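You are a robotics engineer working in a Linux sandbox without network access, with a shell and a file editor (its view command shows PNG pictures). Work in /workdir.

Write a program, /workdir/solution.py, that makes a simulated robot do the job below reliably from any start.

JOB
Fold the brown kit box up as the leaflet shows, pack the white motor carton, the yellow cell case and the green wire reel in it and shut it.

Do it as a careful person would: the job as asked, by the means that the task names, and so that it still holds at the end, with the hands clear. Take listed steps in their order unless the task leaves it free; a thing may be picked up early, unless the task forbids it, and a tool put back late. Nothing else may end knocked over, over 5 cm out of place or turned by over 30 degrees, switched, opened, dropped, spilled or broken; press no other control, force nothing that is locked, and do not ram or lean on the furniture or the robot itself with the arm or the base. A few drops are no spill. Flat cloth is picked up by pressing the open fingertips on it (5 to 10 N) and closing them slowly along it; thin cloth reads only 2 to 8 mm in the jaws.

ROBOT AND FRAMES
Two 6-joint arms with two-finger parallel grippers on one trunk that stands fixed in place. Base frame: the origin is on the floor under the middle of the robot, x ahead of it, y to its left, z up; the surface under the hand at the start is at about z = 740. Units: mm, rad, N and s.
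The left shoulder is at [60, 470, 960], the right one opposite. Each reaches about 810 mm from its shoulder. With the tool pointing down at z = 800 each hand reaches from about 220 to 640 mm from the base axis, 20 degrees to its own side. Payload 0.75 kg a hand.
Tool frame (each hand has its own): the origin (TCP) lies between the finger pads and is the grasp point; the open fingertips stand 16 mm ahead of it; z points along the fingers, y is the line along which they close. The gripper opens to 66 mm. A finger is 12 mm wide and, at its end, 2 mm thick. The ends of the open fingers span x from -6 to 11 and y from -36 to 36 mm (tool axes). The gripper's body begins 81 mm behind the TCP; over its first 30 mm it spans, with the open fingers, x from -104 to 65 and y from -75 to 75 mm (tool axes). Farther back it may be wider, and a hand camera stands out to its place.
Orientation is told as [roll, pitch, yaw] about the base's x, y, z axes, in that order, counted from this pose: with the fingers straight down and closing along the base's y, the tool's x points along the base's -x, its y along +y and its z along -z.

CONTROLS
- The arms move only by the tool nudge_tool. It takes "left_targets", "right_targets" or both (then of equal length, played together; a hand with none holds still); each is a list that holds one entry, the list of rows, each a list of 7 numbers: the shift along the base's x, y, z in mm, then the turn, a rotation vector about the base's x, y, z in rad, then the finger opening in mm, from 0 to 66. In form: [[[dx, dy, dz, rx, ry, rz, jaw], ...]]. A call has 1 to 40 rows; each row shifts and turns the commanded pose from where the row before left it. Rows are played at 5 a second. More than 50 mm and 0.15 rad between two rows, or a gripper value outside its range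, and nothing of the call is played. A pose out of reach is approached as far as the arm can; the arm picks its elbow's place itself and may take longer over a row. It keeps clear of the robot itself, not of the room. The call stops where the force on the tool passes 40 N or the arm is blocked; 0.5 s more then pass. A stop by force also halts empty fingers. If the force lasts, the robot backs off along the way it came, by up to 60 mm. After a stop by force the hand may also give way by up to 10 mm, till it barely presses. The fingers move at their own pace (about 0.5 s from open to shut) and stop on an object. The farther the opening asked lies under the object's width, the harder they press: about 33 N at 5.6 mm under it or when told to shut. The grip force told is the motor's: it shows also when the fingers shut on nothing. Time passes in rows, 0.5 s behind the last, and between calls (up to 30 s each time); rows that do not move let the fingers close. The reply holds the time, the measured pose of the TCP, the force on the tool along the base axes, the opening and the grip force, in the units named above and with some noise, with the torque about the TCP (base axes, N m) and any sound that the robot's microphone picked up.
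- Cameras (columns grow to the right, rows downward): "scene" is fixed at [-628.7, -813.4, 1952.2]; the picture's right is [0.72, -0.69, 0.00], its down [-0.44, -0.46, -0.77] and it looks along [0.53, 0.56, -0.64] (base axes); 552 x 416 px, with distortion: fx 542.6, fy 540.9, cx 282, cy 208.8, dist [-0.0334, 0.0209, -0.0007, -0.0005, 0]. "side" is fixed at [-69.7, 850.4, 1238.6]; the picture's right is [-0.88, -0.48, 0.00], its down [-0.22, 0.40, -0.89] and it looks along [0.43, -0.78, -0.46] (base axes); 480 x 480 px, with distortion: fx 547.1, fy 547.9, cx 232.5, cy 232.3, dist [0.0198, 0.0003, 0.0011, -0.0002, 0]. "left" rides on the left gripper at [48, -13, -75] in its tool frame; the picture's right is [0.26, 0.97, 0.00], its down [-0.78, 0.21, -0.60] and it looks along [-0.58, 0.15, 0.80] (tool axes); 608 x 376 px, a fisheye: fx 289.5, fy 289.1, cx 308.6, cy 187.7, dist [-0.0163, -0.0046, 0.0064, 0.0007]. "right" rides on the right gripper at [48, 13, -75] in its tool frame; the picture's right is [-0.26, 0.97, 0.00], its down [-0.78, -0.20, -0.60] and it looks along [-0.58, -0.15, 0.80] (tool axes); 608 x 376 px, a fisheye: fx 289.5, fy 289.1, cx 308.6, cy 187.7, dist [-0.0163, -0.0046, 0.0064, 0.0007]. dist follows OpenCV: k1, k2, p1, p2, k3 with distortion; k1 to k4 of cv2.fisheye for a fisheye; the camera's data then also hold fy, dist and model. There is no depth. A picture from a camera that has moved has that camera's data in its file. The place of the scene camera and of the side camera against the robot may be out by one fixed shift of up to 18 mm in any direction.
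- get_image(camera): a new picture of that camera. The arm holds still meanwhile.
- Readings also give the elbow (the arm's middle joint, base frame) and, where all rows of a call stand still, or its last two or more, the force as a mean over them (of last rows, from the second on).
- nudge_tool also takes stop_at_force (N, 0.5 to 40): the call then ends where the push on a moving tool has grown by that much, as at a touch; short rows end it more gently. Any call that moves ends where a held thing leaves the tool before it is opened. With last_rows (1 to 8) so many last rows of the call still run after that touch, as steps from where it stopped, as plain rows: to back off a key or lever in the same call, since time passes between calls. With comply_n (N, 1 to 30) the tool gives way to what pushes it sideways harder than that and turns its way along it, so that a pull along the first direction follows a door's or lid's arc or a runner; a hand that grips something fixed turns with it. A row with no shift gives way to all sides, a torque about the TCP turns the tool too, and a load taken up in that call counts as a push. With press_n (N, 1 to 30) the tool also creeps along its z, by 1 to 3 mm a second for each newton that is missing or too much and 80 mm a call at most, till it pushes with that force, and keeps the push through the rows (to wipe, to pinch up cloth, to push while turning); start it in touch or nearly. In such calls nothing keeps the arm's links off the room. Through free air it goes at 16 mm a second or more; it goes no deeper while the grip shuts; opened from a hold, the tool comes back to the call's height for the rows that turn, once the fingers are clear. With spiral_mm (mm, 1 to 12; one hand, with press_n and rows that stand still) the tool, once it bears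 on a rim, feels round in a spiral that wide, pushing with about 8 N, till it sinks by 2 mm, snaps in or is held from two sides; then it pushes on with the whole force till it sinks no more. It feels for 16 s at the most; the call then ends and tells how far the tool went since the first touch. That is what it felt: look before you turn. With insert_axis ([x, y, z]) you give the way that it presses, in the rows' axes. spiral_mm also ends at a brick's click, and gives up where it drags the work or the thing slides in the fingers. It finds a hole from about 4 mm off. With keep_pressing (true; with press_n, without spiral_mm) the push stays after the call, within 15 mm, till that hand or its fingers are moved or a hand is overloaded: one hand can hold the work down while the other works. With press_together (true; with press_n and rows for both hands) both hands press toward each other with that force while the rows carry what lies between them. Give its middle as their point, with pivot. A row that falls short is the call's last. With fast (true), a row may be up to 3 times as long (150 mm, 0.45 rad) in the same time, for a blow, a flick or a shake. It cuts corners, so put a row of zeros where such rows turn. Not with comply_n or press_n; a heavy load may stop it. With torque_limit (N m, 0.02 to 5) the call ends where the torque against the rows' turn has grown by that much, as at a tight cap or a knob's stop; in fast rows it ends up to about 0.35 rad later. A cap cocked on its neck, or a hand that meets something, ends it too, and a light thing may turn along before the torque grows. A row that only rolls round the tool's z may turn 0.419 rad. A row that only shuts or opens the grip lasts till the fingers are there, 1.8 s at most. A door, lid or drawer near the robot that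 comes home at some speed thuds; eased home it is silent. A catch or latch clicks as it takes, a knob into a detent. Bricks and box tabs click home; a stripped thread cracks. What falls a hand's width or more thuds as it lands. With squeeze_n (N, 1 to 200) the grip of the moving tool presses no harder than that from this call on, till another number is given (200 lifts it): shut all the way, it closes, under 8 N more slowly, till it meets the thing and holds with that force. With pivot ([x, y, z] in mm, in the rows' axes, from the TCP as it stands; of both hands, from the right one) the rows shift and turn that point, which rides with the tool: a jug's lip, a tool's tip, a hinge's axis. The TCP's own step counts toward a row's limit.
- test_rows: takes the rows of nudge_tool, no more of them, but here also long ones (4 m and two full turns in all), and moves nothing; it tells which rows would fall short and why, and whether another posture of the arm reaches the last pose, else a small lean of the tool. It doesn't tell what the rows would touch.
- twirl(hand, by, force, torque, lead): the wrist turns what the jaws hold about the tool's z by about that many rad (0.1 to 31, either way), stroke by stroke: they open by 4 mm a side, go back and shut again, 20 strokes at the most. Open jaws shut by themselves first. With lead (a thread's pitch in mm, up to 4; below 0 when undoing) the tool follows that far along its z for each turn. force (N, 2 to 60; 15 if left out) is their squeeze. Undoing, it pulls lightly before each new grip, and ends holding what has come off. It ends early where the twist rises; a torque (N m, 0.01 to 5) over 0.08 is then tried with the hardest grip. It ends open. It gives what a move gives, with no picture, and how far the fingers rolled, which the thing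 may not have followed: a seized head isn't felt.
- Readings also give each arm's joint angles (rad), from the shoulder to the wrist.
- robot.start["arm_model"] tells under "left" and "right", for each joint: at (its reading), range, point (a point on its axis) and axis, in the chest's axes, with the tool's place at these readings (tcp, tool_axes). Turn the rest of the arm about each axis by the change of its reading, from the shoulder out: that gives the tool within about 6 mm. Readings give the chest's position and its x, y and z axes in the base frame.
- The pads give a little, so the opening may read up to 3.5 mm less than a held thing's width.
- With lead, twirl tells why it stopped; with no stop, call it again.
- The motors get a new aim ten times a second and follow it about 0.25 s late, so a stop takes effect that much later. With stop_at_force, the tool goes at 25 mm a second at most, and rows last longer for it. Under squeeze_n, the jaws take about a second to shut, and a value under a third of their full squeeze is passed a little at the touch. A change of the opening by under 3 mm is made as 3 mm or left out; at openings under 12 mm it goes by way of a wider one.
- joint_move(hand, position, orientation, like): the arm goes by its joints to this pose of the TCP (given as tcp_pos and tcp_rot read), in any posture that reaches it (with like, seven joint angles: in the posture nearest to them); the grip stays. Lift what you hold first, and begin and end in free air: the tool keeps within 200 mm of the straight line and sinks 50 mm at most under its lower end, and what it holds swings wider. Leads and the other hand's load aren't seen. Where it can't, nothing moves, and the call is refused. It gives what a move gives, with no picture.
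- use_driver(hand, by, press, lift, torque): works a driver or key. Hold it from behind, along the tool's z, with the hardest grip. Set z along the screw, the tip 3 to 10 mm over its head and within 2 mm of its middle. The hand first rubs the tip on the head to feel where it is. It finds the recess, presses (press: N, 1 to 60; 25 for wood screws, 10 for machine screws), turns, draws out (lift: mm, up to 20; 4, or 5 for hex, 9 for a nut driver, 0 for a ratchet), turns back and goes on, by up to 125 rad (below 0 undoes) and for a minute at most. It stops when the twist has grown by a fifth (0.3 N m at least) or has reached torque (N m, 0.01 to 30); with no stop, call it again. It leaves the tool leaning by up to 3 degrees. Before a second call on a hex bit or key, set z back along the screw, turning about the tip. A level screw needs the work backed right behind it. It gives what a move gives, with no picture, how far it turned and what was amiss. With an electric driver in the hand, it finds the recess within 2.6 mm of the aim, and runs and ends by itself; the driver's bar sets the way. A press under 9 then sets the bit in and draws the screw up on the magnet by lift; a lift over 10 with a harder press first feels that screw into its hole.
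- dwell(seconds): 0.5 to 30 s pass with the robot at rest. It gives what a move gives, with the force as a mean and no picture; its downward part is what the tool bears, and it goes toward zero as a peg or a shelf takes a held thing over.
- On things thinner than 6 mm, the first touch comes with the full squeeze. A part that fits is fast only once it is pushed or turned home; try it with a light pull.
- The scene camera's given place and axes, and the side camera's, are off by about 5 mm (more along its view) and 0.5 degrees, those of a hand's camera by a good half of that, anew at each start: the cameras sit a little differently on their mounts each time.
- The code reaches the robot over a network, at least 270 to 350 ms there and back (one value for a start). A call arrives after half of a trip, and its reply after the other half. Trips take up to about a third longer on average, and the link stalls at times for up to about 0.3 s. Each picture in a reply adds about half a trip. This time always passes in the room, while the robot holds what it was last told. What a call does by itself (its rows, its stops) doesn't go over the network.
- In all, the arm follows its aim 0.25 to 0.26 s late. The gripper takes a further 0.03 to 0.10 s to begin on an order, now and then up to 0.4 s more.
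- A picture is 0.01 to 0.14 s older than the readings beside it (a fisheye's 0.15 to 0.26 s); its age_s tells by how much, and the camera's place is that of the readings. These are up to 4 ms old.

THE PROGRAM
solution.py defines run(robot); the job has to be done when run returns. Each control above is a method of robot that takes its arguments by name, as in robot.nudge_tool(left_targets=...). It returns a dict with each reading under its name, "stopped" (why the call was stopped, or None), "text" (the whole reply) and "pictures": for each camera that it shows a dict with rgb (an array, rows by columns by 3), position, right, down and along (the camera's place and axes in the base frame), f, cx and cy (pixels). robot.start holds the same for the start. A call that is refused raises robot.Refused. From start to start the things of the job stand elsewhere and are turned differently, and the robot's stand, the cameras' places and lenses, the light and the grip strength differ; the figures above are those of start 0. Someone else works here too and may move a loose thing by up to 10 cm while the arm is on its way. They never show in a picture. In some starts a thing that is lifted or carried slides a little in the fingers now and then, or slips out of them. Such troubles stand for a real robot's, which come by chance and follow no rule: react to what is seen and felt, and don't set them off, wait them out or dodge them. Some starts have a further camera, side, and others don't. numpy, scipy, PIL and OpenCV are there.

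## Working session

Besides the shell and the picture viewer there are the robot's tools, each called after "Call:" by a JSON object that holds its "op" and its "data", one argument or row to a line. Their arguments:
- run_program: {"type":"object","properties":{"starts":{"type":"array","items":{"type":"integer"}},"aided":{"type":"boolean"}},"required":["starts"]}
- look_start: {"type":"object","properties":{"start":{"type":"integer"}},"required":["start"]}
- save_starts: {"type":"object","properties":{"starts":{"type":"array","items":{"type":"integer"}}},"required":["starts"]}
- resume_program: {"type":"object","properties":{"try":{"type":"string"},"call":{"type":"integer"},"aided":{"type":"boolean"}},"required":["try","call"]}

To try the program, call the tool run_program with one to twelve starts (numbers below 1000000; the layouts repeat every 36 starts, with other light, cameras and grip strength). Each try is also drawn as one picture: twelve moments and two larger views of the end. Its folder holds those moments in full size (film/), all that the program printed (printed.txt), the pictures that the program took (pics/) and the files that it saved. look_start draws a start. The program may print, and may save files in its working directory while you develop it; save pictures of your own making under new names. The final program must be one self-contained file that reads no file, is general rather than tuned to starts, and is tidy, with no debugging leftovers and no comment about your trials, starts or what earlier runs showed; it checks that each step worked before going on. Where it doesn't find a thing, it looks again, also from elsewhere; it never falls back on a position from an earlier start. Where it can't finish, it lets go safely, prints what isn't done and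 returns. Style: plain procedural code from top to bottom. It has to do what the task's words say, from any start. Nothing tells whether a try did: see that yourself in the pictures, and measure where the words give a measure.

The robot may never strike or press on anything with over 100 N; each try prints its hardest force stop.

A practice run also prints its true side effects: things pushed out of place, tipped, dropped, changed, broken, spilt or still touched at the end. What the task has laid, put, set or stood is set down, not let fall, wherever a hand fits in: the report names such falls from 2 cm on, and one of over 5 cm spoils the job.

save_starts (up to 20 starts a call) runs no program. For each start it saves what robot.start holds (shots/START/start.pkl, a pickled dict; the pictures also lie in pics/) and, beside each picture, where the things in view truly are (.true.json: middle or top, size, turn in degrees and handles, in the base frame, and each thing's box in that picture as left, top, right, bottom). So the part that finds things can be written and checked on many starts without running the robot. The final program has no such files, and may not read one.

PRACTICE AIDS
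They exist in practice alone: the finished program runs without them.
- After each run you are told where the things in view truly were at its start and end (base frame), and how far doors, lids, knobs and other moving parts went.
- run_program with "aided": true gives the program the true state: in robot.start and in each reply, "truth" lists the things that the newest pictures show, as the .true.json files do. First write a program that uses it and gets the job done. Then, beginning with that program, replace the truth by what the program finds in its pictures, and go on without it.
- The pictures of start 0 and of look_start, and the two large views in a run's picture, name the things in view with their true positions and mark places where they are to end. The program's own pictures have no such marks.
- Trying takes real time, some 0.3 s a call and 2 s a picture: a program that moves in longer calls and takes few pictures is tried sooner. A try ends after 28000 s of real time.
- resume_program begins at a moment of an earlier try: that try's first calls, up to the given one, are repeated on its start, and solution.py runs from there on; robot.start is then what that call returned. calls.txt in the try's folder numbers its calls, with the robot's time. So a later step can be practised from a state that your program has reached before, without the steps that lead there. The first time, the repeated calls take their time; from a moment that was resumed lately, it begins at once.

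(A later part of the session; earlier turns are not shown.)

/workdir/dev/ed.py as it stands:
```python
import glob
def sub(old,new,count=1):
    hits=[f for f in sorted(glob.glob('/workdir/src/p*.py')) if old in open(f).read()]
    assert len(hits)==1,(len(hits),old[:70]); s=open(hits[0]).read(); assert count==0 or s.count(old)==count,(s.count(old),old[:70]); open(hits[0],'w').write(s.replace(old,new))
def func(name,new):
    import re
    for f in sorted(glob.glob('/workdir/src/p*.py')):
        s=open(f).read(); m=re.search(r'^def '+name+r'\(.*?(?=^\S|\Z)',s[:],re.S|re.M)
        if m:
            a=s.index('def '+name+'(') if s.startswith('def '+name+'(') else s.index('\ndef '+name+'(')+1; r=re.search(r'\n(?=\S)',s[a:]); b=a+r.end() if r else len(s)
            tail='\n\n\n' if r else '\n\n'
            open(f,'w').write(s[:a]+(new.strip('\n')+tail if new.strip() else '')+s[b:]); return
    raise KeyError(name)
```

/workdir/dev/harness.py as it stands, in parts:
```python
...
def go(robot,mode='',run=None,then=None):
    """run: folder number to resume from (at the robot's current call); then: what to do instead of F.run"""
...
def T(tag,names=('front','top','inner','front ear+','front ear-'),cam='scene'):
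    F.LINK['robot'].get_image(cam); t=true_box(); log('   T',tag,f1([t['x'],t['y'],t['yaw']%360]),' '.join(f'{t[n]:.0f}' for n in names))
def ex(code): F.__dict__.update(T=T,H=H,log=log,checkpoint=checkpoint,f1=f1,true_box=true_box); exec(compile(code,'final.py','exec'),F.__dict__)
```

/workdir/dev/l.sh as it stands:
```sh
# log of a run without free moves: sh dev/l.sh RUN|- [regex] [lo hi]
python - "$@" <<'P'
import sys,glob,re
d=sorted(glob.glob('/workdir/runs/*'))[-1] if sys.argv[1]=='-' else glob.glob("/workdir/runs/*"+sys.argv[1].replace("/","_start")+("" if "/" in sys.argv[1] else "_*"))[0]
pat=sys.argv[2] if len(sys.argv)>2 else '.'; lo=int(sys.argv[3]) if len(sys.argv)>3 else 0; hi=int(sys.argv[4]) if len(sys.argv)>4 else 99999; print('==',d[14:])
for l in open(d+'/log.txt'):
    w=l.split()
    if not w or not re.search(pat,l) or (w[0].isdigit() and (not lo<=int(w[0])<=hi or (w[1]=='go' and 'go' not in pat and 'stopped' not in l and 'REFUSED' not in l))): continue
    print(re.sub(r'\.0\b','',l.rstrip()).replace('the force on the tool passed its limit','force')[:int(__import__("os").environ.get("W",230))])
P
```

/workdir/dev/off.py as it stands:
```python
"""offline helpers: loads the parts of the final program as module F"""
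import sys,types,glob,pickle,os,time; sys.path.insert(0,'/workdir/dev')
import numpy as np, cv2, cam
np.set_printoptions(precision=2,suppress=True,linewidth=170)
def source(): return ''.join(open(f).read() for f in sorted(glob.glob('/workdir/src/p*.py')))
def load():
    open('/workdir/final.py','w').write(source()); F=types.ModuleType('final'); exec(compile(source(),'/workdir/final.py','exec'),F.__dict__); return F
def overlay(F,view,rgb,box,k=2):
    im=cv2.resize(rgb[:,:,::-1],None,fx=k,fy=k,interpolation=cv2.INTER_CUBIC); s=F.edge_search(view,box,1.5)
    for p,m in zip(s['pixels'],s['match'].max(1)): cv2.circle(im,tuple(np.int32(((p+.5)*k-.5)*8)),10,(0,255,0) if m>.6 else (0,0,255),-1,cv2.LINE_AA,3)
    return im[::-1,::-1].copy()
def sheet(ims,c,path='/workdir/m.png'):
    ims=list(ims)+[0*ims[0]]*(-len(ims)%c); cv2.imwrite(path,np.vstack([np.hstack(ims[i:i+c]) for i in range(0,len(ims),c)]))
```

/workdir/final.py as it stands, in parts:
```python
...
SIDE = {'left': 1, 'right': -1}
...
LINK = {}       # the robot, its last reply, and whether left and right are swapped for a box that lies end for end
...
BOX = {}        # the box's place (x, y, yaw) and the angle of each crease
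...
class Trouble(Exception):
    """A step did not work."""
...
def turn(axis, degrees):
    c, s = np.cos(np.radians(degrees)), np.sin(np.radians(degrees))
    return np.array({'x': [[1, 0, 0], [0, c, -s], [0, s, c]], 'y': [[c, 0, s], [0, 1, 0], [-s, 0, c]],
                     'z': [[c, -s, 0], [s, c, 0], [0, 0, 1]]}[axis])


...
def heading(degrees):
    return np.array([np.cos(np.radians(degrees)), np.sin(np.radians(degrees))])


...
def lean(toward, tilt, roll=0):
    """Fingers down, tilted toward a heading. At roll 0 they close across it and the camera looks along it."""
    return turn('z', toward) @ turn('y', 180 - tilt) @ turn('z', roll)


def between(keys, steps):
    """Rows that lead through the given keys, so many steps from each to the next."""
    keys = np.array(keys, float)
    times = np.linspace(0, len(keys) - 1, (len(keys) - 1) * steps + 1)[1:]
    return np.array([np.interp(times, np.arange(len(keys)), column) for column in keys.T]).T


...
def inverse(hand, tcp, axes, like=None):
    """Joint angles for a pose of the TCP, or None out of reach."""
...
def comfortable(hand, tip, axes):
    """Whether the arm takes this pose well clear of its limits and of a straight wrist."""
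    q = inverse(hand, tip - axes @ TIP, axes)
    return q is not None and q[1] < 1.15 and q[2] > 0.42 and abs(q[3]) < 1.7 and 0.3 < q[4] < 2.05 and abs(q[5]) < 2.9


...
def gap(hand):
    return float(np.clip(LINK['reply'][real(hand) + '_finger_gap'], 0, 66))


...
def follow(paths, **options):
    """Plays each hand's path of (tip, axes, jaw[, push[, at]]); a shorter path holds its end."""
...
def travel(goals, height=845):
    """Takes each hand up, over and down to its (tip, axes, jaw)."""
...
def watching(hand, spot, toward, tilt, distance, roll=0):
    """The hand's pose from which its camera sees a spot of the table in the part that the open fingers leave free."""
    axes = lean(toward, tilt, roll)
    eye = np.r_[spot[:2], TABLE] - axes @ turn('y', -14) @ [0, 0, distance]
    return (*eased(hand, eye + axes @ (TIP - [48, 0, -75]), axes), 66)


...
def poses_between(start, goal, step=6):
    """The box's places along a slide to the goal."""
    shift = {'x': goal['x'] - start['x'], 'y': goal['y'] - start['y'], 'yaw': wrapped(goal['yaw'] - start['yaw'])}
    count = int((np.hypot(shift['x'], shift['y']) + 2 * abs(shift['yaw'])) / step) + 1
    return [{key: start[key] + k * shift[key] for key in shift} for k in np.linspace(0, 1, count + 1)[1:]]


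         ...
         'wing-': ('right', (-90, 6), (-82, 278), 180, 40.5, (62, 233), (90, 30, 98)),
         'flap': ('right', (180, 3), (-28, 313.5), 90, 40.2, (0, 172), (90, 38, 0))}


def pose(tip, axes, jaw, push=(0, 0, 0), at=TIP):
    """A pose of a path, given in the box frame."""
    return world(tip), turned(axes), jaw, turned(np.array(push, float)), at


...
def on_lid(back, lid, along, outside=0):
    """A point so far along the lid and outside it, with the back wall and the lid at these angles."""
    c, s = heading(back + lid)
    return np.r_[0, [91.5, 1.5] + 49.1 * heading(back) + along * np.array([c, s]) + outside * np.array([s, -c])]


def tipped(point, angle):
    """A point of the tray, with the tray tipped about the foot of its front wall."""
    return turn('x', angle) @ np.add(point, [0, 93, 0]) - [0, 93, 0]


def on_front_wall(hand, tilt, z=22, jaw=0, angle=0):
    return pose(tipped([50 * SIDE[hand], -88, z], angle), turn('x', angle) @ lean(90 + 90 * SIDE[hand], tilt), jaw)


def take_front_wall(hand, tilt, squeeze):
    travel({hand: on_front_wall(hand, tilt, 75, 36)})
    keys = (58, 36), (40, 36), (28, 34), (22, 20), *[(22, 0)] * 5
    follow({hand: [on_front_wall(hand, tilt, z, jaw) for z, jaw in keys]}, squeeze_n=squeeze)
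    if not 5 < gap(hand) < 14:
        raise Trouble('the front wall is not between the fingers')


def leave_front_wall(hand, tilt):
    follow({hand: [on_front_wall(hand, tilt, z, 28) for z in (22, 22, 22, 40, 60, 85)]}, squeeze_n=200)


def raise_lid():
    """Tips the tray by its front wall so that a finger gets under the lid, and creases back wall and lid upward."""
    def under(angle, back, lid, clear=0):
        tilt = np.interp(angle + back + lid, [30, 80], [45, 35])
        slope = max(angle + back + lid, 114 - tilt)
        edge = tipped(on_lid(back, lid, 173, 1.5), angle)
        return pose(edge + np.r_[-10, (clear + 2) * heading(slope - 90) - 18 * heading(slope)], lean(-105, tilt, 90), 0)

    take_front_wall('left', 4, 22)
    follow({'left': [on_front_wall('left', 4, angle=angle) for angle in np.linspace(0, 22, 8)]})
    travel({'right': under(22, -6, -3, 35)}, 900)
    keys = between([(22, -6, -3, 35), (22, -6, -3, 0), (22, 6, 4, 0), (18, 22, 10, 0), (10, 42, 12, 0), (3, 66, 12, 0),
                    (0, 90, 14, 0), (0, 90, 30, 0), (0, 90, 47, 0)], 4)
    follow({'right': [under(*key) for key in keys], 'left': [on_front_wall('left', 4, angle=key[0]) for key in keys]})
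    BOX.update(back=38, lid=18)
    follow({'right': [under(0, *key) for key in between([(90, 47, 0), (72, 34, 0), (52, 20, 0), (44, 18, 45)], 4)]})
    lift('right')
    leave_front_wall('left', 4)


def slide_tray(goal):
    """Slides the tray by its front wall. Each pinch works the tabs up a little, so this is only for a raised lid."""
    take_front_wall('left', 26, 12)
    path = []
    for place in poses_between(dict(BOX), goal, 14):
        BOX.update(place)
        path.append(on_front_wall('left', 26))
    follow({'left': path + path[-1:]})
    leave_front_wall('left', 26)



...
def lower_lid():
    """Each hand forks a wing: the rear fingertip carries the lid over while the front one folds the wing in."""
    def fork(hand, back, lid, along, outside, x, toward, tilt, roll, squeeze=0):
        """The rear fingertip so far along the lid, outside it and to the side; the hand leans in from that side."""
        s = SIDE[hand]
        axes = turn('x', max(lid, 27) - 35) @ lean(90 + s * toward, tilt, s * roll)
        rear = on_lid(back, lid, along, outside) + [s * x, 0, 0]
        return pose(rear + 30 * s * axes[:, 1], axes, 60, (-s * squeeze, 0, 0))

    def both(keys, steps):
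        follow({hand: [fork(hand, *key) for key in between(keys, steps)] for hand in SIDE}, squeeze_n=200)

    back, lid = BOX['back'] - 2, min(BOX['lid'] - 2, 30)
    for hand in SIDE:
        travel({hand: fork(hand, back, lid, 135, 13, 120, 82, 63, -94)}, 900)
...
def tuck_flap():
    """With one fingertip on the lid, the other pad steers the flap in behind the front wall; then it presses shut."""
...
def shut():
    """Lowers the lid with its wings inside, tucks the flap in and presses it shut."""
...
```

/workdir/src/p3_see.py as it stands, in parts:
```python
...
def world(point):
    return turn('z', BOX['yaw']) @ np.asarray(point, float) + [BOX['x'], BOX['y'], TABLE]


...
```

```bash
cd /workdir; sed -n 1,40p src/p3_see.py; cat > solution.py <<'E'
import sys; sys.path.insert(0,'/workdir/dev')
import harness
code='''
travel({'right': watching('right', world([0,-90,0]), 110, 42, 230)})
H['split']=2; H['cam']='right'
tuck_flap()
T('end',('back','lid','flap','wing+','wing-'),'right')
'''
def run(robot): harness.go(robot,'',('113',650), lambda: harness.ex(code))
E
```

```text
# ---------------------------------------------------------------- the box as a model of hinged panels

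def cut_blank():
    """For each panel: parent, hinge point, hinge axis, outline, and its edges (o free, h hinge, c cut, - unused)."""
    panels = {
        'base': (None, None, None, [(86.5, -91.5), (86.5, 91.5), (-86.5, 91.5), (-86.5, -91.5)], '----'),
        'front': ('base', (0, -91.5), (-1, 0), [(87.5, -91.5), (-87.5, -91.5), (-87.5, -140.5), (87.5, -140.5)],
                  'hc-c'),
        'top': ('front', (0, -140.5), (-1, 0), [(83, -140.5), (-83, -140.5), (-83, -147.4), (83, -147.4)], '----'),
        'inner': ('top', (0, -147.4), (-1, 0),
                  [(83, -147.4), (-83, -147.4), (-80, -193), (-64, -193), (-63, -196), (-31, -196), (-30, -193),
                   (30, -193), (31, -196), (63, -196), (64, -193), (80, -193)], '-oo-o-o-o-oo'),
        'back': ('base', (0, 91.5), (1, 0), [(-87.5, 91.5), (87.5, 91.5), (87.5, 140.6), (-87.5, 140.6)], 'hc-c'),
        'lid': ('back', (0, 140.6), (1, 0), [(-82, 140.2), (82, 140.2), (82, 313.5), (-82, 313.5)], 'h---'),
        'flap': ('lid', (0, 313.5), (1, 0), [(-76, 313.5), (76, 313.5), (66, 353.7), (-66, 353.7)], 'hooo')}
    for s, end in ((1, '+'), (-1, '-')):
        for name, parent, point, axis, outline, edges in (
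                ('side', 'base', (86.5, 0), (0, -1), [(86.5, 88), (86.5, -88), (135.5, -88), (135.5, 88)], 'h-o-'),
                ('front ear', 'side' + end, (0, -88), (-1, 0),
                 [(133.5, -87.3), (89.5, -87.3), (89.5, -147.5), (122.5, -147.5), (133.5, -127)], 'hcooo'),
                ('back ear', 'side' + end, (0, 88), (1, 0),
                 [(89.5, 88), (134, 88), (134, 126), (122.5, 144.5), (89.5, 144.5)], 'hoooc'),
                ('wing', 'lid', (82, 0), (0, -1),
                 [(82, 304), (82, 147), (95, 151), (110.5, 167.5), (122.5, 190), (122.5, 293)], 'h-oooo')):
            outline = [(s * x, y) for x, y in outline]
            if s < 0:
                outline, edges = outline[1::-1] + outline[:1:-1], edges[0] + edges[:0:-1]
            panels[name + end] = (parent, (s * point[0], point[1]), (axis[0], s * axis[1]), outline, edges)
    return panels


def edge_marks():
    """Points along the blank's edges: their panel, flat place, outward normal and kind of edge."""
    lines = [('top', (80, -147), (-80, -147), 'h'), ('front', (80, -140), (-80, -140), 'h'),
             ('base', (30, -84.6), (64, -84.6), 'c'), ('base', (-64, -84.6), (-30, -84.6), 'c')]
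    for name, (_, _, _, outline, edges) in PANELS.items():
        lines += [(name, a, b, kind) for a, b, kind in zip(outline, outline[1:] + outline[:1], edges) if kind != '-']
    marks = []
    for name, a, b, kind in lines:
```

Call:
{"op": "resume_program", "data": {
  "try": "113_start6",
  "call": 650,
  "aided": true
}}

```text
start 6: the program ran to its end; ended at 1224 s after 36 calls; force stops 2, the hardest at 40 N; side effects: none; picture: runs/114_start6/film.png
truly, at the start (base frame, mm): brown kit box middle [385.0, 111.0, 741.0], turned 150.0 degrees; white motor carton middle [320.0, 371.0, 755.0], turned -158.0 degrees; brown kit box inside top [384.0, 110.0, 743.0], turned 150.0 degrees; yellow cell case middle [301.0, -320.0, 751.0], turned -92.0 degrees; green wire reel middle [443.0, 453.0, 754.0], turned -102.0 degrees; brown kit box back wall middle [327.0, 10.0, 741.0], turned to -0.0 degrees (shut 90.0, open 0.0); brown kit box left back ear middle [423.0, -45.0, 741.0], turned to 0.0 degrees (shut 90.0, open 0.0); brown kit box lid middle [271.0, -86.0, 741.0], turned to -0.0 degrees (shut 90.0, open 0.0); brown kit box left lid wing middle [357.0, -139.0, 741.0], turned to 0.0 degrees (shut 90.0, open 0.0); brown kit box right back ear middle [231.0, 66.0, 741.0], turned to 0.0 degrees (shut 90.0, open 0.0); brown kit box left side middle [481.0, 55.0, 741.0], turned to 0.0 degrees (shut 90.0, open 0.0); brown kit box right lid wing middle [182.0, -38.0, 741.0], turned to 0.0 degrees (shut 90.0, open 0.0); brown kit box lid flap middle [218.0, -178.0, 741.0], turned to 0.0 degrees (shut 90.0, open 0.0); brown kit box right side middle [289.0, 167.0, 741.0], turned to 0.0 degrees (shut 90.0, open 0.0); brown kit box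 front wall middle [443.0, 212.0, 741.0], turned to -0.0 degrees (shut 90.0, open 0.0); brown kit box right front ear middle [348.0, 268.0, 741.0], turned to -0.0 degrees (shut 90.0, open 0.0)
truly, at the end (base frame, mm): brown kit box middle [471.0, 3.0, 741.0], turned 91.0 degrees; white motor carton middle [486.0, 38.0, 758.0], turned 1.0 degrees; brown kit box inside top [470.0, 3.0, 743.0], turned 91.0 degrees; yellow cell case middle [487.0, -29.0, 754.0], turned 1.0 degrees; green wire reel middle [416.0, 4.0, 757.0], turned -100.0 degrees; brown kit box left front ear middle [561.0, -52.0, 765.0], turned to 89.6 degrees (shut 90.0, open 0.0); brown kit box lid flap middle [550.0, 5.0, 805.0], turned to 98.9 degrees (shut 90.0, open 0.0); brown kit box right lid wing middle [470.0, 86.0, 790.0], turned to 87.7 degrees (shut 90.0, open 0.0); brown kit box lid middle [465.0, 3.0, 808.0], turned to 78.5 degrees (shut 90.0, open 0.0); brown kit box wall top middle [560.0, 5.0, 791.0], turned to 85.5 degrees (shut 90.0, open 0.0); brown kit box left lid wing middle [473.0, -79.0, 790.0], turned to 88.9 degrees (shut 90.0, open 0.0); brown kit box front wall middle [563.0, 5.0, 766.0], turned to 89.4 degrees (shut 90.0, open 0.0); brown kit box inner wall middle [556.0, 5.0, 767.0], turned to 93.6 degrees (shut 90.0, open 0.0); brown kit box right front ear middle [559.0, 63.0, 766.0], turned to 89.6 degrees (shut 90.0, open 0.0); brown kit box right side middle [470.0, 90.0, 766.0], turned to 89.6 degrees (shut 90.0, open 0.0); brown kit box left side middle [473.0, -83.0, 766.0], turned to 91.1 degrees (shut 90.0, open 0.0)
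truly, parts that move: brown kit box back wall turns from 90 (shut) to 0 (open) degrees: -0 at the start, -2.3 to 90.5 on the way, 90.5 at the end; brown kit box left back ear turns from 90 (shut) to 0 (open) degrees: 0 at the start, -73.1 to 154.8 on the way, 90 at the end; brown kit box lid turns from 90 (shut) to 0 (open) degrees: -0 at the start, -1.1 to 79.6 on the way, 78.5 at the end; brown kit box left lid wing turns from 90 (shut) to 0 (open) degrees: 0 at the start, 0 to 133.3 on the way, 88.9 at the end; brown kit box right back ear turns from 90 (shut) to 0 (open) degrees: 0 at the start, -76.7 to 154.7 on the way, 90 at the end; brown kit box left side turns from 90 (shut) to 0 (open) degrees: 0 at the start, 0 to 159.3 on the way, 91.1 at the end; brown kit box right lid wing turns from 90 (shut) to 0 (open) degrees: 0 at the start, 0 to 134.8 on the way, 87.7 at the end; brown kit box lid flap turns from 90 (shut) to 0 (open) degrees: 0 at the start, 0 to 170.3 on the way, 98.9 at the end
```

```bash
cd /workdir; W=150 sh dev/l.sh 114/6 "." 0 9999 | sed -E 's/ front=.* back=/ back=/; s/side\+.*wing\+/wing+/; s/side-.*wing-/wing-/' | head -40; cd runs/114_start6/pics; ls *.png | tr '\n' ' '; python - <<'E'
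import glob,cv2,numpy as np
f=sorted(glob.glob('*right.png'))
f=[f[i] for i in (3,5,7,9,11,len(f)-1)]
im=[cv2.imread(x) for x in f]
cv2.imwrite('/workdir/m.png',np.vstack([np.hstack(im[i:i+2]) for i in (0,2,4)]))
print(f)
E
```

```text
== 114_start6
test says every row is in reach
656 tuck_flap:1341 l [41.6 -56.1 121] d[-0.4 -2.1 65.6] r[-0.1 0.1 0] F[1 -1 2] g66
      row 2 [463.2 9.3 90.5] back=90 lid=64 flap=99 wing+=88 wing-=89
658 tuck_flap:1341 l [42 -50.2 107.3] d[-0 3.8 51.9] r[-0.3 0.2 -0.1] F[-6 -11 -2] g66
      row 4 [463.2 9.3 90.5] back=90 lid=64 flap=99 wing+=88 wing-=89
660 tuck_flap:1341 l [42.5 -40.9 103.6] d[0.5 13.1 48.2] r[-0.1 0.2 0.1] F[-7 -11 -3] g66
      row 6 [463.2 9.3 90.5] back=90 lid=63 flap=99 wing+=88 wing-=89
662 tuck_flap:1341 l [42.8 -38.2 102.8] d[0.8 15.8 47.4] r[-0.5 0.4 0.3] F[-5 -10 -2] g66
      row 8 [463.2 9.3 90.5] back=90 lid=64 flap=106 wing+=88 wing-=89
664 tuck_flap:1341 l [42.1 -40.9 89] d[0.1 13.1 33.6] r[-0.2 0.1 0.3] F[5 6 5] g66
      row 10 [463.2 9.3 90.5] back=90 lid=71 flap=110 wing+=88 wing-=89
666 tuck_flap:1341 l [42.6 -42.2 85.7] d[0.6 11.8 30.3] r[-0 -0 0.4] F[5 7 5] g66
      row 12 [463.2 9.3 90.5] back=90 lid=72 flap=110 wing+=88 wing-=89
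668 tuck_flap:1341 l [42.5 -43.5 83.8] d[0.5 10.5 28.4] r[0.2 0.2 0.6] F[5 9 6] g66
      row 14 [463.2 9.3 90.5] back=90 lid=73 flap=110 wing+=88 wing-=89
670 tuck_flap:1341 l [41.5 -44.4 81.8] d[-0.5 9.6 26.4] r[0.3 0.3 0.7] F[8 10 8] g66
      row 16 [463.7 8.6 90.3] back=90 lid=74 flap=111 wing+=88 wing-=89
672 tuck_flap:1341 l [40.5 -45.3 80.7] d[-1.5 8.7 25.3] r[0.6 0.6 0.8] F[8 11 10] g66
      row 18 [464.4 7.6 90.3] back=90 lid=75 flap=111 wing+=88 wing-=89
674 tuck_flap:1341 l [40.2 -46.9 77.8] d[-1.8 7.1 22.4] r[1.5 0.7 1.1] F[8 10 11] g66
      row 20 [465.3 6.8 90.4] back=90 lid=76 flap=111 wing+=88 wing-=89
676 tuck_flap:1341 l [37.6 -50.7 75.5] d[-4.4 3.3 20.1] r[2 1 1.3] F[8 10 14] g66
      row 22 [468.4 4.4 90.4] back=90 lid=77 flap=111 wing+=88 wing-=89
678 tuck_flap:1341 l [36.4 -51.7 72.7] d[-5.6 2.3 17.3] r[2.5 1.5 1.9] F[8 8 19] g66
      row 24 [469.9 3.5 90.8] back=90 lid=78 flap=116 wing+=88 wing-=89
680 tuck_flap:1341 l [37.3 -53.9 70.2] d[-4.7 0.1 14.8] r[2.5 1.5 2.6] F[2 3 20] g66
      row 26 [470.4 2.7 91] back=90 lid=80 flap=126 wing+=88 wing-=89
682 tuck_flap:1341 l [36.4 -53.1 70.2] d[-5.6 0.9 14.8] r[2.6 1.5 2.6] F[4 3 19] g66
      row 28 [470.7 2.8 91.1] back=90 lid=80 flap=126 wing+=88 wing-=89
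685 tuck_flap:1346 l [42.3 -56.4 127.7] d[0.3 -2.4 2.3] r[-0.1 0.4 0.2] F[0 0 -5] g66
   T end [471.4 3.4 91] 90 78 99 88 89
wall 446 t 1223.5
704_right.png 711_right.png 713_right.png 715_right.png 717_right.png 719_right.png 721_right.png 723_right.png 725_right.png 727_right.png 729_right.png 731_right.png 733_right.png 736_right.png 738_right.png 741_right.png ['715_right.png', '719_right.png', '723_right.png', '727_right.png', '731_right.png', '741_right.png']
```

View /workdir/m.png

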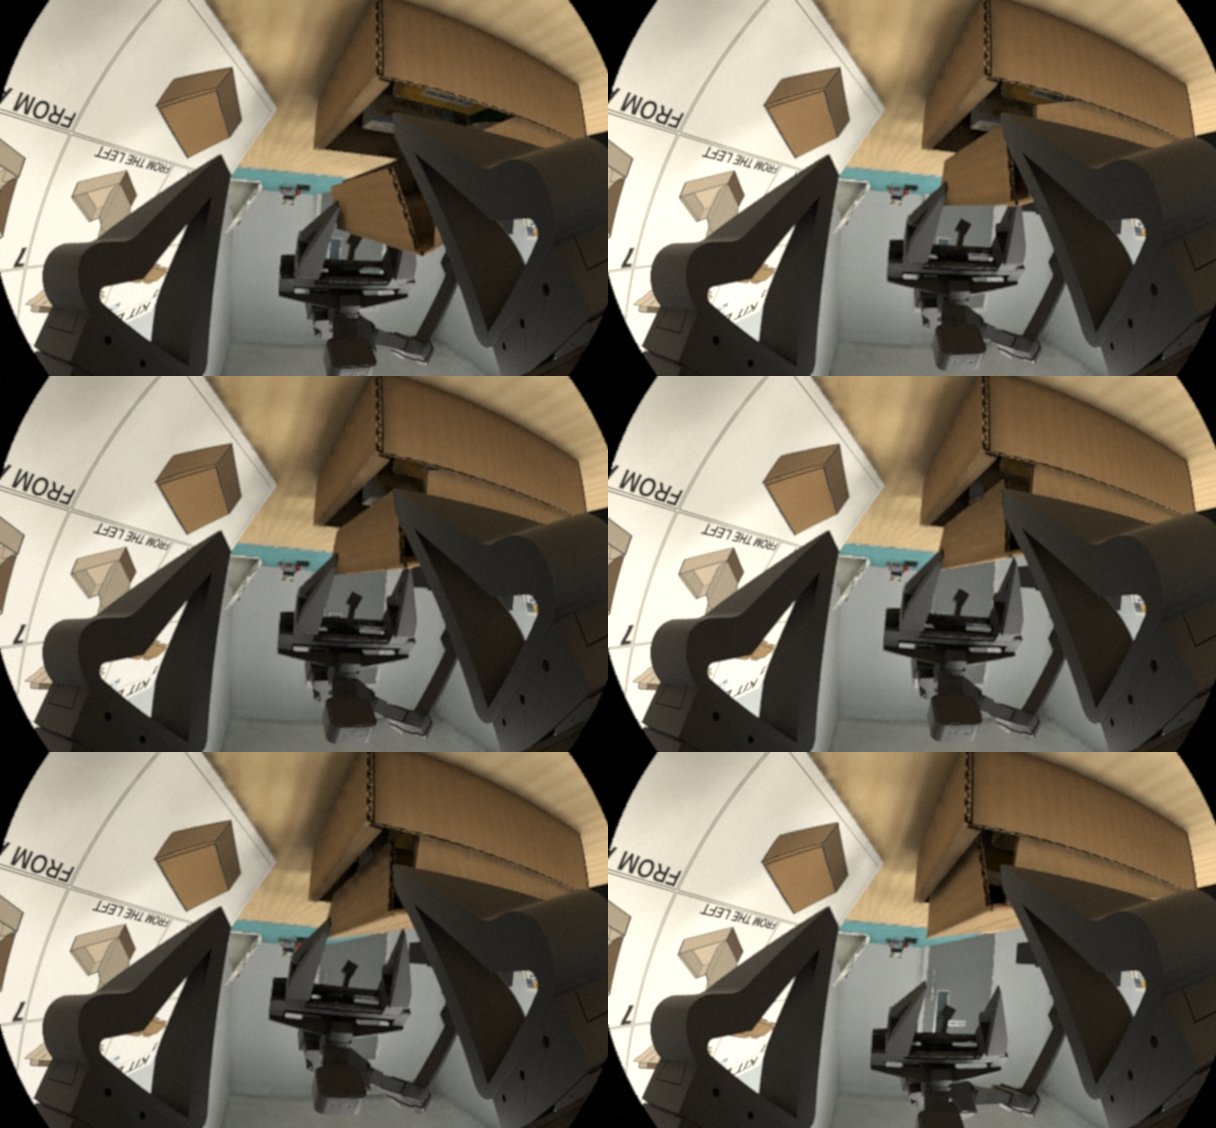

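```bash
cd /workdir/dev; cp -r ../src src_ctx18; cat > /tmp/e.py <<'E'
from ed import *
func('tuck_flap','''def tuck_flap():
    """With one fingertip on the lid, the other pad steers the flap in behind the front wall; then it presses shut."""
    def at(lid, outside=0, clear=0, force=0):
        """The jaws open as the lid levels out, lest they pinch its end and hold it up."""
        _, y, z = on_lid(90, lid, 173)
        jaw = min(66, 56 * heading(lid)[1] + 1.5 + (outside if lid > 80 else -2))
        z += 4.8 + clear - (jaw - 1.5 - outside) / np.tan(np.radians(lid))
        return pose([42, y + jaw / 2 - 1.5 - outside, z], lean(180, 42), jaw, (0, 0, -force))

    lid = min(BOX['lid'], 73)
    travel({'left': at(lid, 22, 35)}, 900)
    follow({'left': [at(lid, *key) for key in between([(22, 35), (20, 3), (5, 3), (-2, 2)], 3)]
            + [at(angle, -2, 0, 2) for angle in np.r_[lid:73:2, 73:81, 80]]
            + [at(angle, outside, 0, 3) for angle, outside in ((81, 3), (82, 7), (84, 8), (86, 8), (88, 8), (90, 8))]
            + [at(90, 8, 0, force) for force in (5, 7, 7, 7)]})
    BOX['lid'] = 89
    follow({'left': [at(90, outside, clear) for outside, clear in ((8, 0), (8, 8), (12, 25), (20, 50), (20, 70))]})
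''')
E
PYTHONPATH=. python /tmp/e.py; cd ..; cat > solution.py <<'E'
import sys; sys.path.insert(0,'/workdir/dev')
import harness
code='''
H['split']=2; H['cam']='right'
tuck_flap()
T('end',('back','lid','flap','wing+','wing-'),'right')
'''
def run(robot): harness.go(robot,'',('113',650), lambda: harness.ex(code))
E
```

```text
(no output)
```

Call:
{"op": "resume_program", "data": {
  "try": "113_start6",
  "call": 650,
  "aided": true
}}

```text
start 6: the program ran to its end; ended at 1227 s after 43 calls; force stops 0; side effects: none; picture: runs/115_start6/film.png
truly, at the start (base frame, mm): brown kit box middle [385.0, 111.0, 741.0], turned 150.0 degrees; white motor carton middle [320.0, 371.0, 755.0], turned -158.0 degrees; brown kit box inside top [384.0, 110.0, 743.0], turned 150.0 degrees; yellow cell case middle [301.0, -320.0, 751.0], turned -92.0 degrees; green wire reel middle [443.0, 453.0, 754.0], turned -102.0 degrees; brown kit box back wall middle [327.0, 10.0, 741.0], turned to -0.0 degrees (shut 90.0, open 0.0); brown kit box left back ear middle [423.0, -45.0, 741.0], turned to 0.0 degrees (shut 90.0, open 0.0); brown kit box lid middle [271.0, -86.0, 741.0], turned to -0.0 degrees (shut 90.0, open 0.0); brown kit box left lid wing middle [357.0, -139.0, 741.0], turned to 0.0 degrees (shut 90.0, open 0.0); brown kit box right back ear middle [231.0, 66.0, 741.0], turned to 0.0 degrees (shut 90.0, open 0.0); brown kit box left side middle [481.0, 55.0, 741.0], turned to 0.0 degrees (shut 90.0, open 0.0); brown kit box right lid wing middle [182.0, -38.0, 741.0], turned to 0.0 degrees (shut 90.0, open 0.0); brown kit box lid flap middle [218.0, -178.0, 741.0], turned to 0.0 degrees (shut 90.0, open 0.0); brown kit box right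 side middle [289.0, 167.0, 741.0], turned to 0.0 degrees (shut 90.0, open 0.0); brown kit box front wall middle [443.0, 212.0, 741.0], turned to -0.0 degrees (shut 90.0, open 0.0); brown kit box right front ear middle [348.0, 268.0, 741.0], turned to -0.0 degrees (shut 90.0, open 0.0)
truly, at the end (base frame, mm): brown kit box middle [463.0, 10.0, 741.0], turned 90.0 degrees; white motor carton middle [478.0, 44.0, 758.0], turned 0.0 degrees; brown kit box wall top middle [551.0, 10.0, 791.0], turned to 85.5 degrees (shut 90.0, open 0.0); brown kit box lid flap middle [541.0, 10.0, 768.0], turned to 98.7 degrees (shut 90.0, open 0.0); brown kit box inner wall middle [548.0, 10.0, 767.0], turned to 93.6 degrees (shut 90.0, open 0.0); brown kit box front wall middle [555.0, 10.0, 766.0], turned to 89.4 degrees (shut 90.0, open 0.0); brown kit box lid middle [458.0, 9.0, 789.0], turned to 90.6 degrees (shut 90.0, open 0.0); brown kit box right lid wing middle [461.0, 92.0, 770.0], turned to 87.8 degrees (shut 90.0, open 0.0); brown kit box right side middle [462.0, 96.0, 766.0], turned to 89.6 degrees (shut 90.0, open 0.0); brown kit box left lid wing middle [462.0, -73.0, 770.0], turned to 88.1 degrees (shut 90.0, open 0.0); brown kit box left side middle [464.0, -77.0, 766.0], turned to 91.1 degrees (shut 90.0, open 0.0); brown kit box back wall middle [371.0, 9.0, 766.0], turned to 90.5 degrees (shut 90.0, open 0.0); box leaflet middle [744.0, -56.0, 873.0], turned -75.0 degrees
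truly, parts that move: brown kit box back wall turns from 90 (shut) to 0 (open) degrees: -0 at the start, -0 to 90.5 on the way, 90.5 at the end; brown kit box left back ear turns from 90 (shut) to 0 (open) degrees: 0 at the start, 0 to 0 on the way, 0 at the end; brown kit box lid turns from 90 (shut) to 0 (open) degrees: -0 at the start, -0 to 90.6 on the way, 90.6 at the end; brown kit box left lid wing turns from 90 (shut) to 0 (open) degrees: 0 at the start, 0 to 89.3 on the way, 88.1 at the end; brown kit box right back ear turns from 90 (shut) to 0 (open) degrees: 0 at the start, 0 to 0 on the way, 0 at the end; brown kit box left side turns from 90 (shut) to 0 (open) degrees: 0 at the start, 0 to 91.1 on the way, 91.1 at the end; brown kit box right lid wing turns from 90 (shut) to 0 (open) degrees: 0 at the start, 0 to 87.8 on the way, 87.8 at the end; brown kit box lid flap turns from 90 (shut) to 0 (open) degrees: 0 at the start, 0 to 113.5 on the way, 98.7 at the end
```

```bash
cd /workdir; W=250 sh dev/l.sh - "." 0 9999 | sed -E 's/ front=.* back=/ back=/; s/side\+.*wing\+/wing+/; s/side-.*wing-/wing-/; s/ d\[[^]]*\]//' | paste - - | head -40
```

```text
== 115_start6	test says every row is in reach
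654 tuck_flap:1343 l [42 -64.1 127.4] r[-0.1 0.3 0.1] F[-1 -2 3] g50.9	      row 2 [462.9 9.4 90.4] back=90 lid=64 flap=99 wing+=88 wing-=89
656 tuck_flap:1343 l [41.4 -58.2 113.7] r[0 -0 -0.2] F[-7 -11 -2] g50.9	      row 4 [463 9.4 90.4] back=90 lid=64 flap=99 wing+=88 wing-=89
658 tuck_flap:1343 l [41.9 -47.9 109.8] r[0.1 0.1 -0.3] F[-6 -11 -3] g50.9	      row 6 [463 9.4 90.4] back=90 lid=64 flap=99 wing+=88 wing-=89
660 tuck_flap:1343 l [42.3 -45.3 109.6] r[-0.3 0.4 -0.1] F[-6 -11 -2] g51.3	      row 8 [463.1 9.4 90.4] back=90 lid=64 flap=104 wing+=88 wing-=89
662 tuck_flap:1343 l [42.6 -42.5 104.4] r[-0.2 0.2 -0] F[-1 -3 4] g51.3	      row 10 [463 9.4 90.4] back=90 lid=66 flap=114 wing+=88 wing-=89
664 tuck_flap:1343 l [42.3 -46.3 97.2] r[-0 0.2 0.2] F[5 6 4] g51.7	      row 12 [462.7 9.4 90.4] back=90 lid=69 flap=112 wing+=88 wing-=89
666 tuck_flap:1343 l [42.9 -48.9 92.3] r[0.1 0.3 0.4] F[5 7 4] g52.1	      row 14 [462.9 9.4 90.4] back=90 lid=71 flap=110 wing+=88 wing-=89
668 tuck_flap:1343 l [42.5 -50.1 87.8] r[0.3 0.3 0.6] F[5 8 5] g52.4	      row 16 [462.9 9.4 90.4] back=90 lid=73 flap=109 wing+=88 wing-=89
670 tuck_flap:1343 l [41.9 -50.7 84.4] r[0.3 0.3 0.5] F[6 6 6] g52.8	      row 18 [462.9 9.4 90.4] back=90 lid=75 flap=108 wing+=88 wing-=89
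672 tuck_flap:1343 l [41.8 -52.5 80.7] r[0.4 0.4 0.6] F[6 8 6] g52.8	      row 20 [463 9.4 90.4] back=90 lid=77 flap=107 wing+=88 wing-=89
674 tuck_flap:1343 l [42.7 -53.4 79.2] r[0.4 0.4 0.7] F[5 6 6] g53.2	      row 22 [462.9 9.4 90.4] back=90 lid=78 flap=107 wing+=88 wing-=89
676 tuck_flap:1343 l [42.9 -55.6 69.5] r[0 -0.3 -0] F[5 10 3] g64.6	      row 24 [462.9 9.4 90.4] back=90 lid=83 flap=99 wing+=88 wing-=89
678 tuck_flap:1343 l [42.4 -57.9 60.5] r[0.2 -0.4 -0.3] F[6 9 4] g64.6	      row 26 [463 9.4 90.4] back=90 lid=87 flap=99 wing+=88 wing-=88
680 tuck_flap:1343 l [42 -58.6 55.1] r[-0 -0.2 -0.4] F[3 5 4] g64.6	      row 28 [463 9.3 90.4] back=90 lid=89 flap=99 wing+=88 wing-=88
682 tuck_flap:1343 l [43.5 -60.1 52.7] r[-0.5 -0.3 -0.5] F[-2 -1 8] g64.2	      row 30 [462.9 9.4 90.4] back=90 lid=90 flap=99 wing+=88 wing-=88
684 tuck_flap:1343 l [43.5 -60.1 52.7] r[-0.5 -0.3 -0.5] F[-1 1 9] g64.2	      row 32 [462.9 9.4 90.4] back=90 lid=90 flap=99 wing+=88 wing-=88
687 tuck_flap:1348 l [41.6 -60.7 65.3] r[-0.2 0 0.3] F[-3 -5 -5] g64.2	      row 2 [462.9 9.4 90.4] back=90 lid=91 flap=99 wing+=88 wing-=88
689 tuck_flap:1348 l [41.9 -71.4 107.5] r[0.1 0.4 0.4] F[0 -1 -5] g64.2	      row 4 [462.9 9.4 90.4] back=90 lid=91 flap=99 wing+=88 wing-=88
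691 tuck_flap:1348 l [42 -71.6 127.3] r[0 0.3 0.5] F[-1 -0 -4] g64.2	      row 5 [462.9 9.4 90.4] back=90 lid=91 flap=99 wing+=88 wing-=88
   T end [462.9 9.4 90.4] 90 91 99 88 88	wall 25 t 1226
```

```bash
cd /workdir/dev; cat > /tmp/e.py <<'E'
from ed import *
sub("        jaw = min(66, 56 * heading(lid)[1] + 1.5 + (outside if lid > 80 else -2))\n","        jaw = 52 + 4 * (lid > 71) + 10 * (lid > 80)\n")
sub("((81, 3), (82, 7), (84, 8)","((81, 7), (82, 8), (84, 8)")
sub("""    def both(keys, steps):
        follow({hand: [fork(hand, *key) for key in between(keys, steps)] for hand in SIDE}, squeeze_n=200)

    back, lid = BOX['back'] - 2, min(BOX['lid'] - 2, 30)
""","""    def both(keys, steps):
        follow({hand: [fork(hand, *key) for key in between(keys, steps)] for hand in SIDE}, squeeze_n=200)

    back, lid = BOX['back'] - 2, min(BOX['lid'] - 2, 38)
""")
sub("""        s = SIDE[hand]
        axes = turn('x', max(lid, 27) - 35)""","""        s, lid = SIDE[hand], max(lid, rest)
        axes = turn('x', max(lid, 27) - 35)""")
sub("""    back, lid = BOX['back'] - 2, min(BOX['lid'] - 2, 38)
    for hand in SIDE:
        travel({hand: fork(hand, back, lid, 135, 13, 120, 82, 63, -94)}, 900)
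    both([(back, lid, 135, 13, 120, 82, 63, -94), (back, lid, 135, 13, 70, 82, 63, -94),""","""    back, rest = BOX['back'] - 2, min(BOX['lid'] - 2, 38)
    for hand in SIDE:
        travel({hand: fork(hand, back, rest, 135, 13, 120, 82, 63, -94)}, 900)
    both([(back, rest, 135, 13, 120, 82, 63, -94), (back, rest, 135, 13, 70, 82, 63, -94),""")
func('on_front_wall','''def on_wall(grip, z=22, jaw=0, angle=0):
    """A hand astride a wall of the tray, with the tray tipped by this angle."""
    _, spot, leaning, _ = GRIPS[grip]
    return pose(tipped([*spot, z], angle), turn('x', angle) @ lean(*leaning), jaw)
''')
func('take_front_wall','''def take_wall(grip, squeeze):
    hand, _, _, thickness = GRIPS[grip]
    travel({hand: on_wall(grip, 75, 36)})
    keys = (58, 36), (40, 36), (28, 34), (22, 20), *[(22, 0)] * 5
    follow({hand: [on_wall(grip, z, jaw) for z, jaw in keys]}, squeeze_n=squeeze)
    if not 0.4 * thickness < gap(hand) < thickness + 5:
        raise Trouble('the wall is not between the fingers')
''')
func('leave_front_wall','''def leave_wall(grip):
    follow({GRIPS[grip][0]: [on_wall(grip, z, 28) for z in (22, 22, 22, 40, 60, 85)]}, squeeze_n=200)
''')
sub("take_front_wall('left', 4, 22)","take_wall('upright', 22)")
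sub("on_front_wall('left', 4, angle=angle)","on_wall('upright', angle=angle)")
sub("on_front_wall('left', 4, angle=key[0])","on_wall('upright', angle=key[0])")
sub("leave_front_wall('left', 4)","leave_wall('upright')")
func('slide_tray','''def slide_tray(goal):
    """Slides the tray by its front wall, or by a side wall where that is out of reach."""
    grips = [grip for grip in ('front', 'side+', 'side-') if comfortable(GRIPS[grip][0], *on_wall(grip)[:2])]
    grip, path = (grips + ['front'])[0], []
    take_wall(grip, 12)
    for place in poses_between(dict(BOX), goal, 14):
        BOX.update(place)
        path.append(on_wall(grip))
    follow({GRIPS[grip][0]: path + path[-1:]})
    leave_wall(grip)
''')
sub("""         'flap': ('right', (180, 3), (-28, 313.5), 90, 40.2, (0, 172), (90, 38, 0))}
""","""         'flap': ('right', (180, 3), (-28, 313.5), 90, 40.2, (0, 172), (90, 38, 0))}

# The grips on the tray's walls: the hand, its place and its lean, and the wall's thickness.
GRIPS = {'upright': ('left', (50, -88), (180, 4), 10), 'front': ('left', (50, -88), (180, 26), 10),
         'side+': ('left', (86.5, -30), (-90, 20), 3), 'side-': ('right', (-86.5, -30), (-90, 20), 3)}
""")
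E
PYTHONPATH=. python /tmp/e.py; cat > /tmp/t.py <<'E'
import off,numpy as np
F=off.load()
F.LINK['mirror']=1
for yaw,x0,y0 in ((90,454,15),(180,408,64),(135,430,40)):
  print('yaw',yaw)
  for dx in range(-100,141,30):
    row=[]
    for dy in range(-120,121,30):
        F.BOX.update(x=x0+dx,y=y0+dy,yaw=yaw)
        s=''
        for g,c in (('front','F'),('side+','+'),('side-','-')):
            h=F.GRIPS[g][0]; p=F.on_wall(g)[:2]; p2=F.on_wall(g,85)[:2]
            q=F.inverse(h,p[0]-p[1]@F.TIP,p[1])
            ok=q is not None and (q>F.JOINT_LOW).all() and (q<F.JOINT_HIGH).all()
            s+=c if F.comfortable(h,*p) and F.comfortable(h,*p2) else 'o' if F.comfortable(h,*p) else ',' if ok else '.'
        row.append(s)
    print(f'{dx:5d}',' '.join(row))
E
PYTHONPATH=.:$PYTHONPATH python /tmp/t.py
```

```text
yaw 90
 -100 F+- F+- F+- F+- F+- F+- F+- F+- F+-
  -70 .+- F+- F+- F+- F+- F+- F+- F+- F+-
  -40 .+- .+- F+- F+- F+- F+- F+- F+- F+.
  -10 ..- .+- .+- F+- F+- F+- F+- F+. F+.
   20 ..- .+- .+- .+- ,+- F+- F+- F+. F+.
   50 ..- ..- .+- .+- .+- .+- F+. F+. F+.
   80 ..- ..- ..- .+- .+- .+. .+. .+. ,+.
  110 ..- ..- ..- ..- .+. .+. .+. .+. .+.
  140 ..- ..- ... ... ... ... .+. .+. .+.
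yaw 180
 -100 F+- F+- F+- F+- F+, F+. F+. F+. F+.
  -70 F.- F+- F+- F+- F+. F+. F+. F+. F+.
  -40 F.- F+- F+- F+. F+. F+. F+. F+. F+.
  -10 F.- F,- F+. F+. F+. F+. F+. F+. F+.
   20 F.- F.. F+. F+. F+. F+. F+. F+. F+.
   50 F.. F.. F,. F+. F+. F+. F+. F+. F+.
   80 F.. F.. F.. F+. F+. F+. F+. F+. F+.
  110 F.. F.. F.. F.. F+. F+. F+. F+. F+.
  140 F.. F.. F.. F.. F.. F+. F+. F+. F+.
yaw 135
 -100 F+- F+- ,+- ,+- ,+- ,+- ,+- ,+, ,+.
  -70 F+- F+- ,+- ,+- ,+- ,+- ,+- ,+. ,+.
  -40 F+- F+- F+- ,+- ,+- ,+- ,+. ,+. ,+.
  -10 F+- F+- F+- F+- ,+- ,+. ,+. ,+. ,+.
   20 F.- F+- F+- F+- F+, F+. F+. ,+. ,+.
   50 F.- F+- F+- F+. F+. F+. F+. F+. F+.
   80 F.- F.- F+. F+. F+. F+. F+. F+. F+.
  110 F., F.. F.. F+. F+. F+. F+. F+. F+.
  140 ... ,.. F.. F.. F+. F+. F+. F+. F+.
```

```bash
cd /workdir; python dev/dry.py | tail -1; cat > solution.py <<'E'
import sys; sys.path.insert(0,'/workdir/dev')
import harness
code='''
shut()
print('shut')
'''
def run(robot): harness.go(robot,'',('113',736), lambda: harness.ex(code))
E
```

```text
ok 219 calls 569
```

Call:
{"op": "resume_program", "data": {
  "try": "113_start6",
  "call": 736,
  "aided": true
}}

```text
start 6: the program ran to its end; ended at 1476 s after 69 calls; force stops 0; side effects: none; picture: runs/116_start6/film.png
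truly, at the start (base frame, mm): brown kit box middle [385.0, 111.0, 741.0], turned 150.0 degrees; white motor carton middle [320.0, 371.0, 755.0], turned -158.0 degrees; brown kit box inside top [384.0, 110.0, 743.0], turned 150.0 degrees; yellow cell case middle [301.0, -320.0, 751.0], turned -92.0 degrees; green wire reel middle [443.0, 453.0, 754.0], turned -102.0 degrees; brown kit box back wall middle [327.0, 10.0, 741.0], turned to -0.0 degrees (shut 90.0, open 0.0); brown kit box left back ear middle [423.0, -45.0, 741.0], turned to 0.0 degrees (shut 90.0, open 0.0); brown kit box lid middle [271.0, -86.0, 741.0], turned to -0.0 degrees (shut 90.0, open 0.0); brown kit box left lid wing middle [357.0, -139.0, 741.0], turned to 0.0 degrees (shut 90.0, open 0.0); brown kit box right back ear middle [231.0, 66.0, 741.0], turned to 0.0 degrees (shut 90.0, open 0.0); brown kit box left side middle [481.0, 55.0, 741.0], turned to 0.0 degrees (shut 90.0, open 0.0); brown kit box right lid wing middle [182.0, -38.0, 741.0], turned to 0.0 degrees (shut 90.0, open 0.0); brown kit box lid flap middle [218.0, -178.0, 741.0], turned to 0.0 degrees (shut 90.0, open 0.0); brown kit box right side middle [289.0, 167.0, 741.0], turned to 0.0 degrees (shut 90.0, open 0.0); brown kit box front wall middle [443.0, 212.0, 741.0], turned to -0.0 degrees (shut 90.0, open 0.0); brown kit box right front ear middle [348.0, 268.0, 741.0], turned to -0.0 degrees (shut 90.0, open 0.0)
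truly, at the end (base frame, mm): brown kit box middle [563.0, 6.0, 741.0], turned 91.0 degrees; white motor carton middle [577.0, 40.0, 758.0], turned 0.0 degrees; brown kit box inside top [561.0, 6.0, 743.0], turned 91.0 degrees; yellow cell case middle [577.0, -27.0, 754.0], turned 0.0 degrees; green wire reel middle [503.0, 7.0, 757.0], turned -101.0 degrees; brown kit box left lid wing middle [465.0, -82.0, 868.0], turned to 76.0 degrees (shut 90.0, open 0.0); brown kit box right lid wing middle [463.0, 91.0, 868.0], turned to 76.5 degrees (shut 90.0, open 0.0); brown kit box lid flap middle [470.0, 5.0, 947.0], turned to 98.9 degrees (shut 90.0, open 0.0); brown kit box lid middle [445.0, 5.0, 866.0], turned to 43.6 degrees (shut 90.0, open 0.0); brown kit box left back ear middle [475.0, -54.0, 766.0], turned to 88.2 degrees (shut 90.0, open 0.0); brown kit box right side middle [562.0, 92.0, 766.0], turned to 91.6 degrees (shut 90.0, open 0.0); brown kit box left side middle [564.0, -80.0, 766.0], turned to 89.8 degrees (shut 90.0, open 0.0); brown kit box back wall middle [456.0, 5.0, 760.0], turned to 50.0 degrees (shut 90.0, open 0.0); brown kit box wall top middle [652.0, 8.0, 791.0], turned to 83.7 degrees (shut 90.0, open 0.0); brown kit box inner wall middle [648.0, 8.0, 767.0], turned to 95.5 degrees (shut 90.0, open 0.0)
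truly, parts that move: brown kit box back wall turns from 90 (shut) to 0 (open) degrees: -0 at the start, -0 to 90.6 on the way, 50 at the end; brown kit box left back ear turns from 90 (shut) to 0 (open) degrees: 0 at the start, 0 to 88.4 on the way, 88.2 at the end; brown kit box lid turns from 90 (shut) to 0 (open) degrees: -0 at the start, -0 to 77.9 on the way, 43.6 at the end; brown kit box left lid wing turns from 90 (shut) to 0 (open) degrees: 0 at the start, 0 to 109.7 on the way, 76 at the end; brown kit box right back ear turns from 90 (shut) to 0 (open) degrees: 0 at the start, 0 to 88.9 on the way, 88.3 at the end; brown kit box left side turns from 90 (shut) to 0 (open) degrees: 0 at the start, 0 to 91.6 on the way, 89.8 at the end; brown kit box right lid wing turns from 90 (shut) to 0 (open) degrees: 0 at the start, 0 to 125.3 on the way, 76.5 at the end; brown kit box lid flap turns from 90 (shut) to 0 (open) degrees: 0 at the start, 0 to 120.6 on the way, 98.9 at the end
shut
```

```bash
cd /workdir; W=300 sh dev/l.sh - "." 0 9999 | sed -E 's/ front=.* back=/ back=/; s/side\+=.*wing\+/wing+/; s/side-=.*wing-/wing-/; s/ r\[[^]]*\]//g' | head -50; cat runs/116*/printed.txt
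```

```text
== 116_start6
test says every row is in reach
740 take_wall:1127 l [86.7 -29.2 19.1] d[0.2 0.8 -2.9] F[-5 -4 6] g2.3
742 slide_tray:1164 l [87.8 -30.4 19.1] d[1.3 -0.4 -2.9] F[-8 -10 -6] g2.3
744 leave_wall:1133 l [86.9 -31.4 86.3] d[0.4 -1.4 1.3] F[1 -0 -4] g28.5
748 LOOK () [462.3 11.3 92.2] err [-1.3 3.7 0.4] back=50/49 lid=42/43 flap=98/99 wing+=76/76 wing-=75/76
752 take_wall:1127 l [50.2 -86.9 19.5] d[0.2 1.1 -2.5] F[2 0 6] g8.7
754 slide_tray:1164 l [50.5 -87.8 21] d[0.5 0.2 -1] F[7 13 0] g8.7
756 leave_wall:1133 l [48.5 -88 87.4] d[-1.5 0 2.4] F[-1 0 -4] g27.7
760 LOOK () [455.6 10.6 90.3] err [-2.1 3.9 0.5] back=50/49 lid=42/43 flap=98/99 wing+=76/76 wing-=75/76
766 lower_lid:1328 l [81.3 36.4 106.1] d[-0.1 1.2 1.2] F[4 7 3] g59.7 | r [-81.9 36.8 104.6] d[-0.5 1.6 -0.3] F[-5 8 2] g59.7
768 lower_lid:1331 l [59.3 34.3 105.4] d[1.9 -1 0.5] F[11 5 3] g60.4 | r [-59.3 34.8 105.1] d[-1.9 -0.4 0.2] F[-11 6 2] g60.4
770 lower_lid:1332 l [56.7 17.7 100.3] d[-0.7 -3.5 15.4] F[18 13 15] g61.9 | r [-57.2 17.5 104.2] d[0.2 -3.7 19.3] F[-19 15 17] g61.9
772 lower_lid:1334 l [105.9 -6.7 118.8] d[-0.4 -0.5 0.8] F[-5 -9 -3] g59.7 | r [-106.4 -5.3 120.8] d[-0.1 0.8 2.8] F[6 -10 -3] g59.7
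780 LOOK ('back',) [563 6.4 90.7] err [-11.1 4.7 1.7] back=82/50 lid=96/44 flap=98/99 wing+=71/76 wing-=71/76
784 press_shut:1366 l [41.4 -59.5 43.5] d[1.4 2.5 -9.5] F[4 7 8] g0
786 press_shut:1369 l [39.2 -61.1 82.2] d[-0.8 0.9 2.2] F[-6 -9 -5] g0
790 press_shut:1366 l [43.9 -84.9 42.4] d[3.9 1.1 -10.6] F[4 7 25] g0
792 press_shut:1369 l [40.4 -87.2 81.3] d[0.4 -1.2 1.3] F[-6 -10 -6] g0
800 LOOK ('back',) [563 6.4 90.7] err [-10.8 4.6 1.7] back=82/50 lid=96/44 flap=98/99 wing+=70/76 wing-=71/76
803 ITEM wire reel [586.7 59.5 0] 1.09 true [503 7 -101 757 0]
803 ITEM motor carton [599.1 43.4 -2] 1.53 true [577 40 0 758 0]
803 ITEM cell case [597.5 -21.7 2] 1.32 true [577 -27 0 754 0]
wall 106 t 1476
shut
```

```bash
cd /workdir; sed -n '758,762p' runs/116_start6/calls.txt; cat > solution.py <<'E'
import sys; sys.path.insert(0,'/workdir/dev')
import harness
code='''
H['split']=4; H['cam']='scene'
lower_lid()
'''
def run(robot): harness.go(robot,'',('116',760), lambda: harness.ex(code))
E
```

```text
758 1385.2 s nudge_tool
759 1385.5 s get_image
760 1386.0 s get_image
761 1386.7 s test_rows
762 1391.4 s nudge_tool
```

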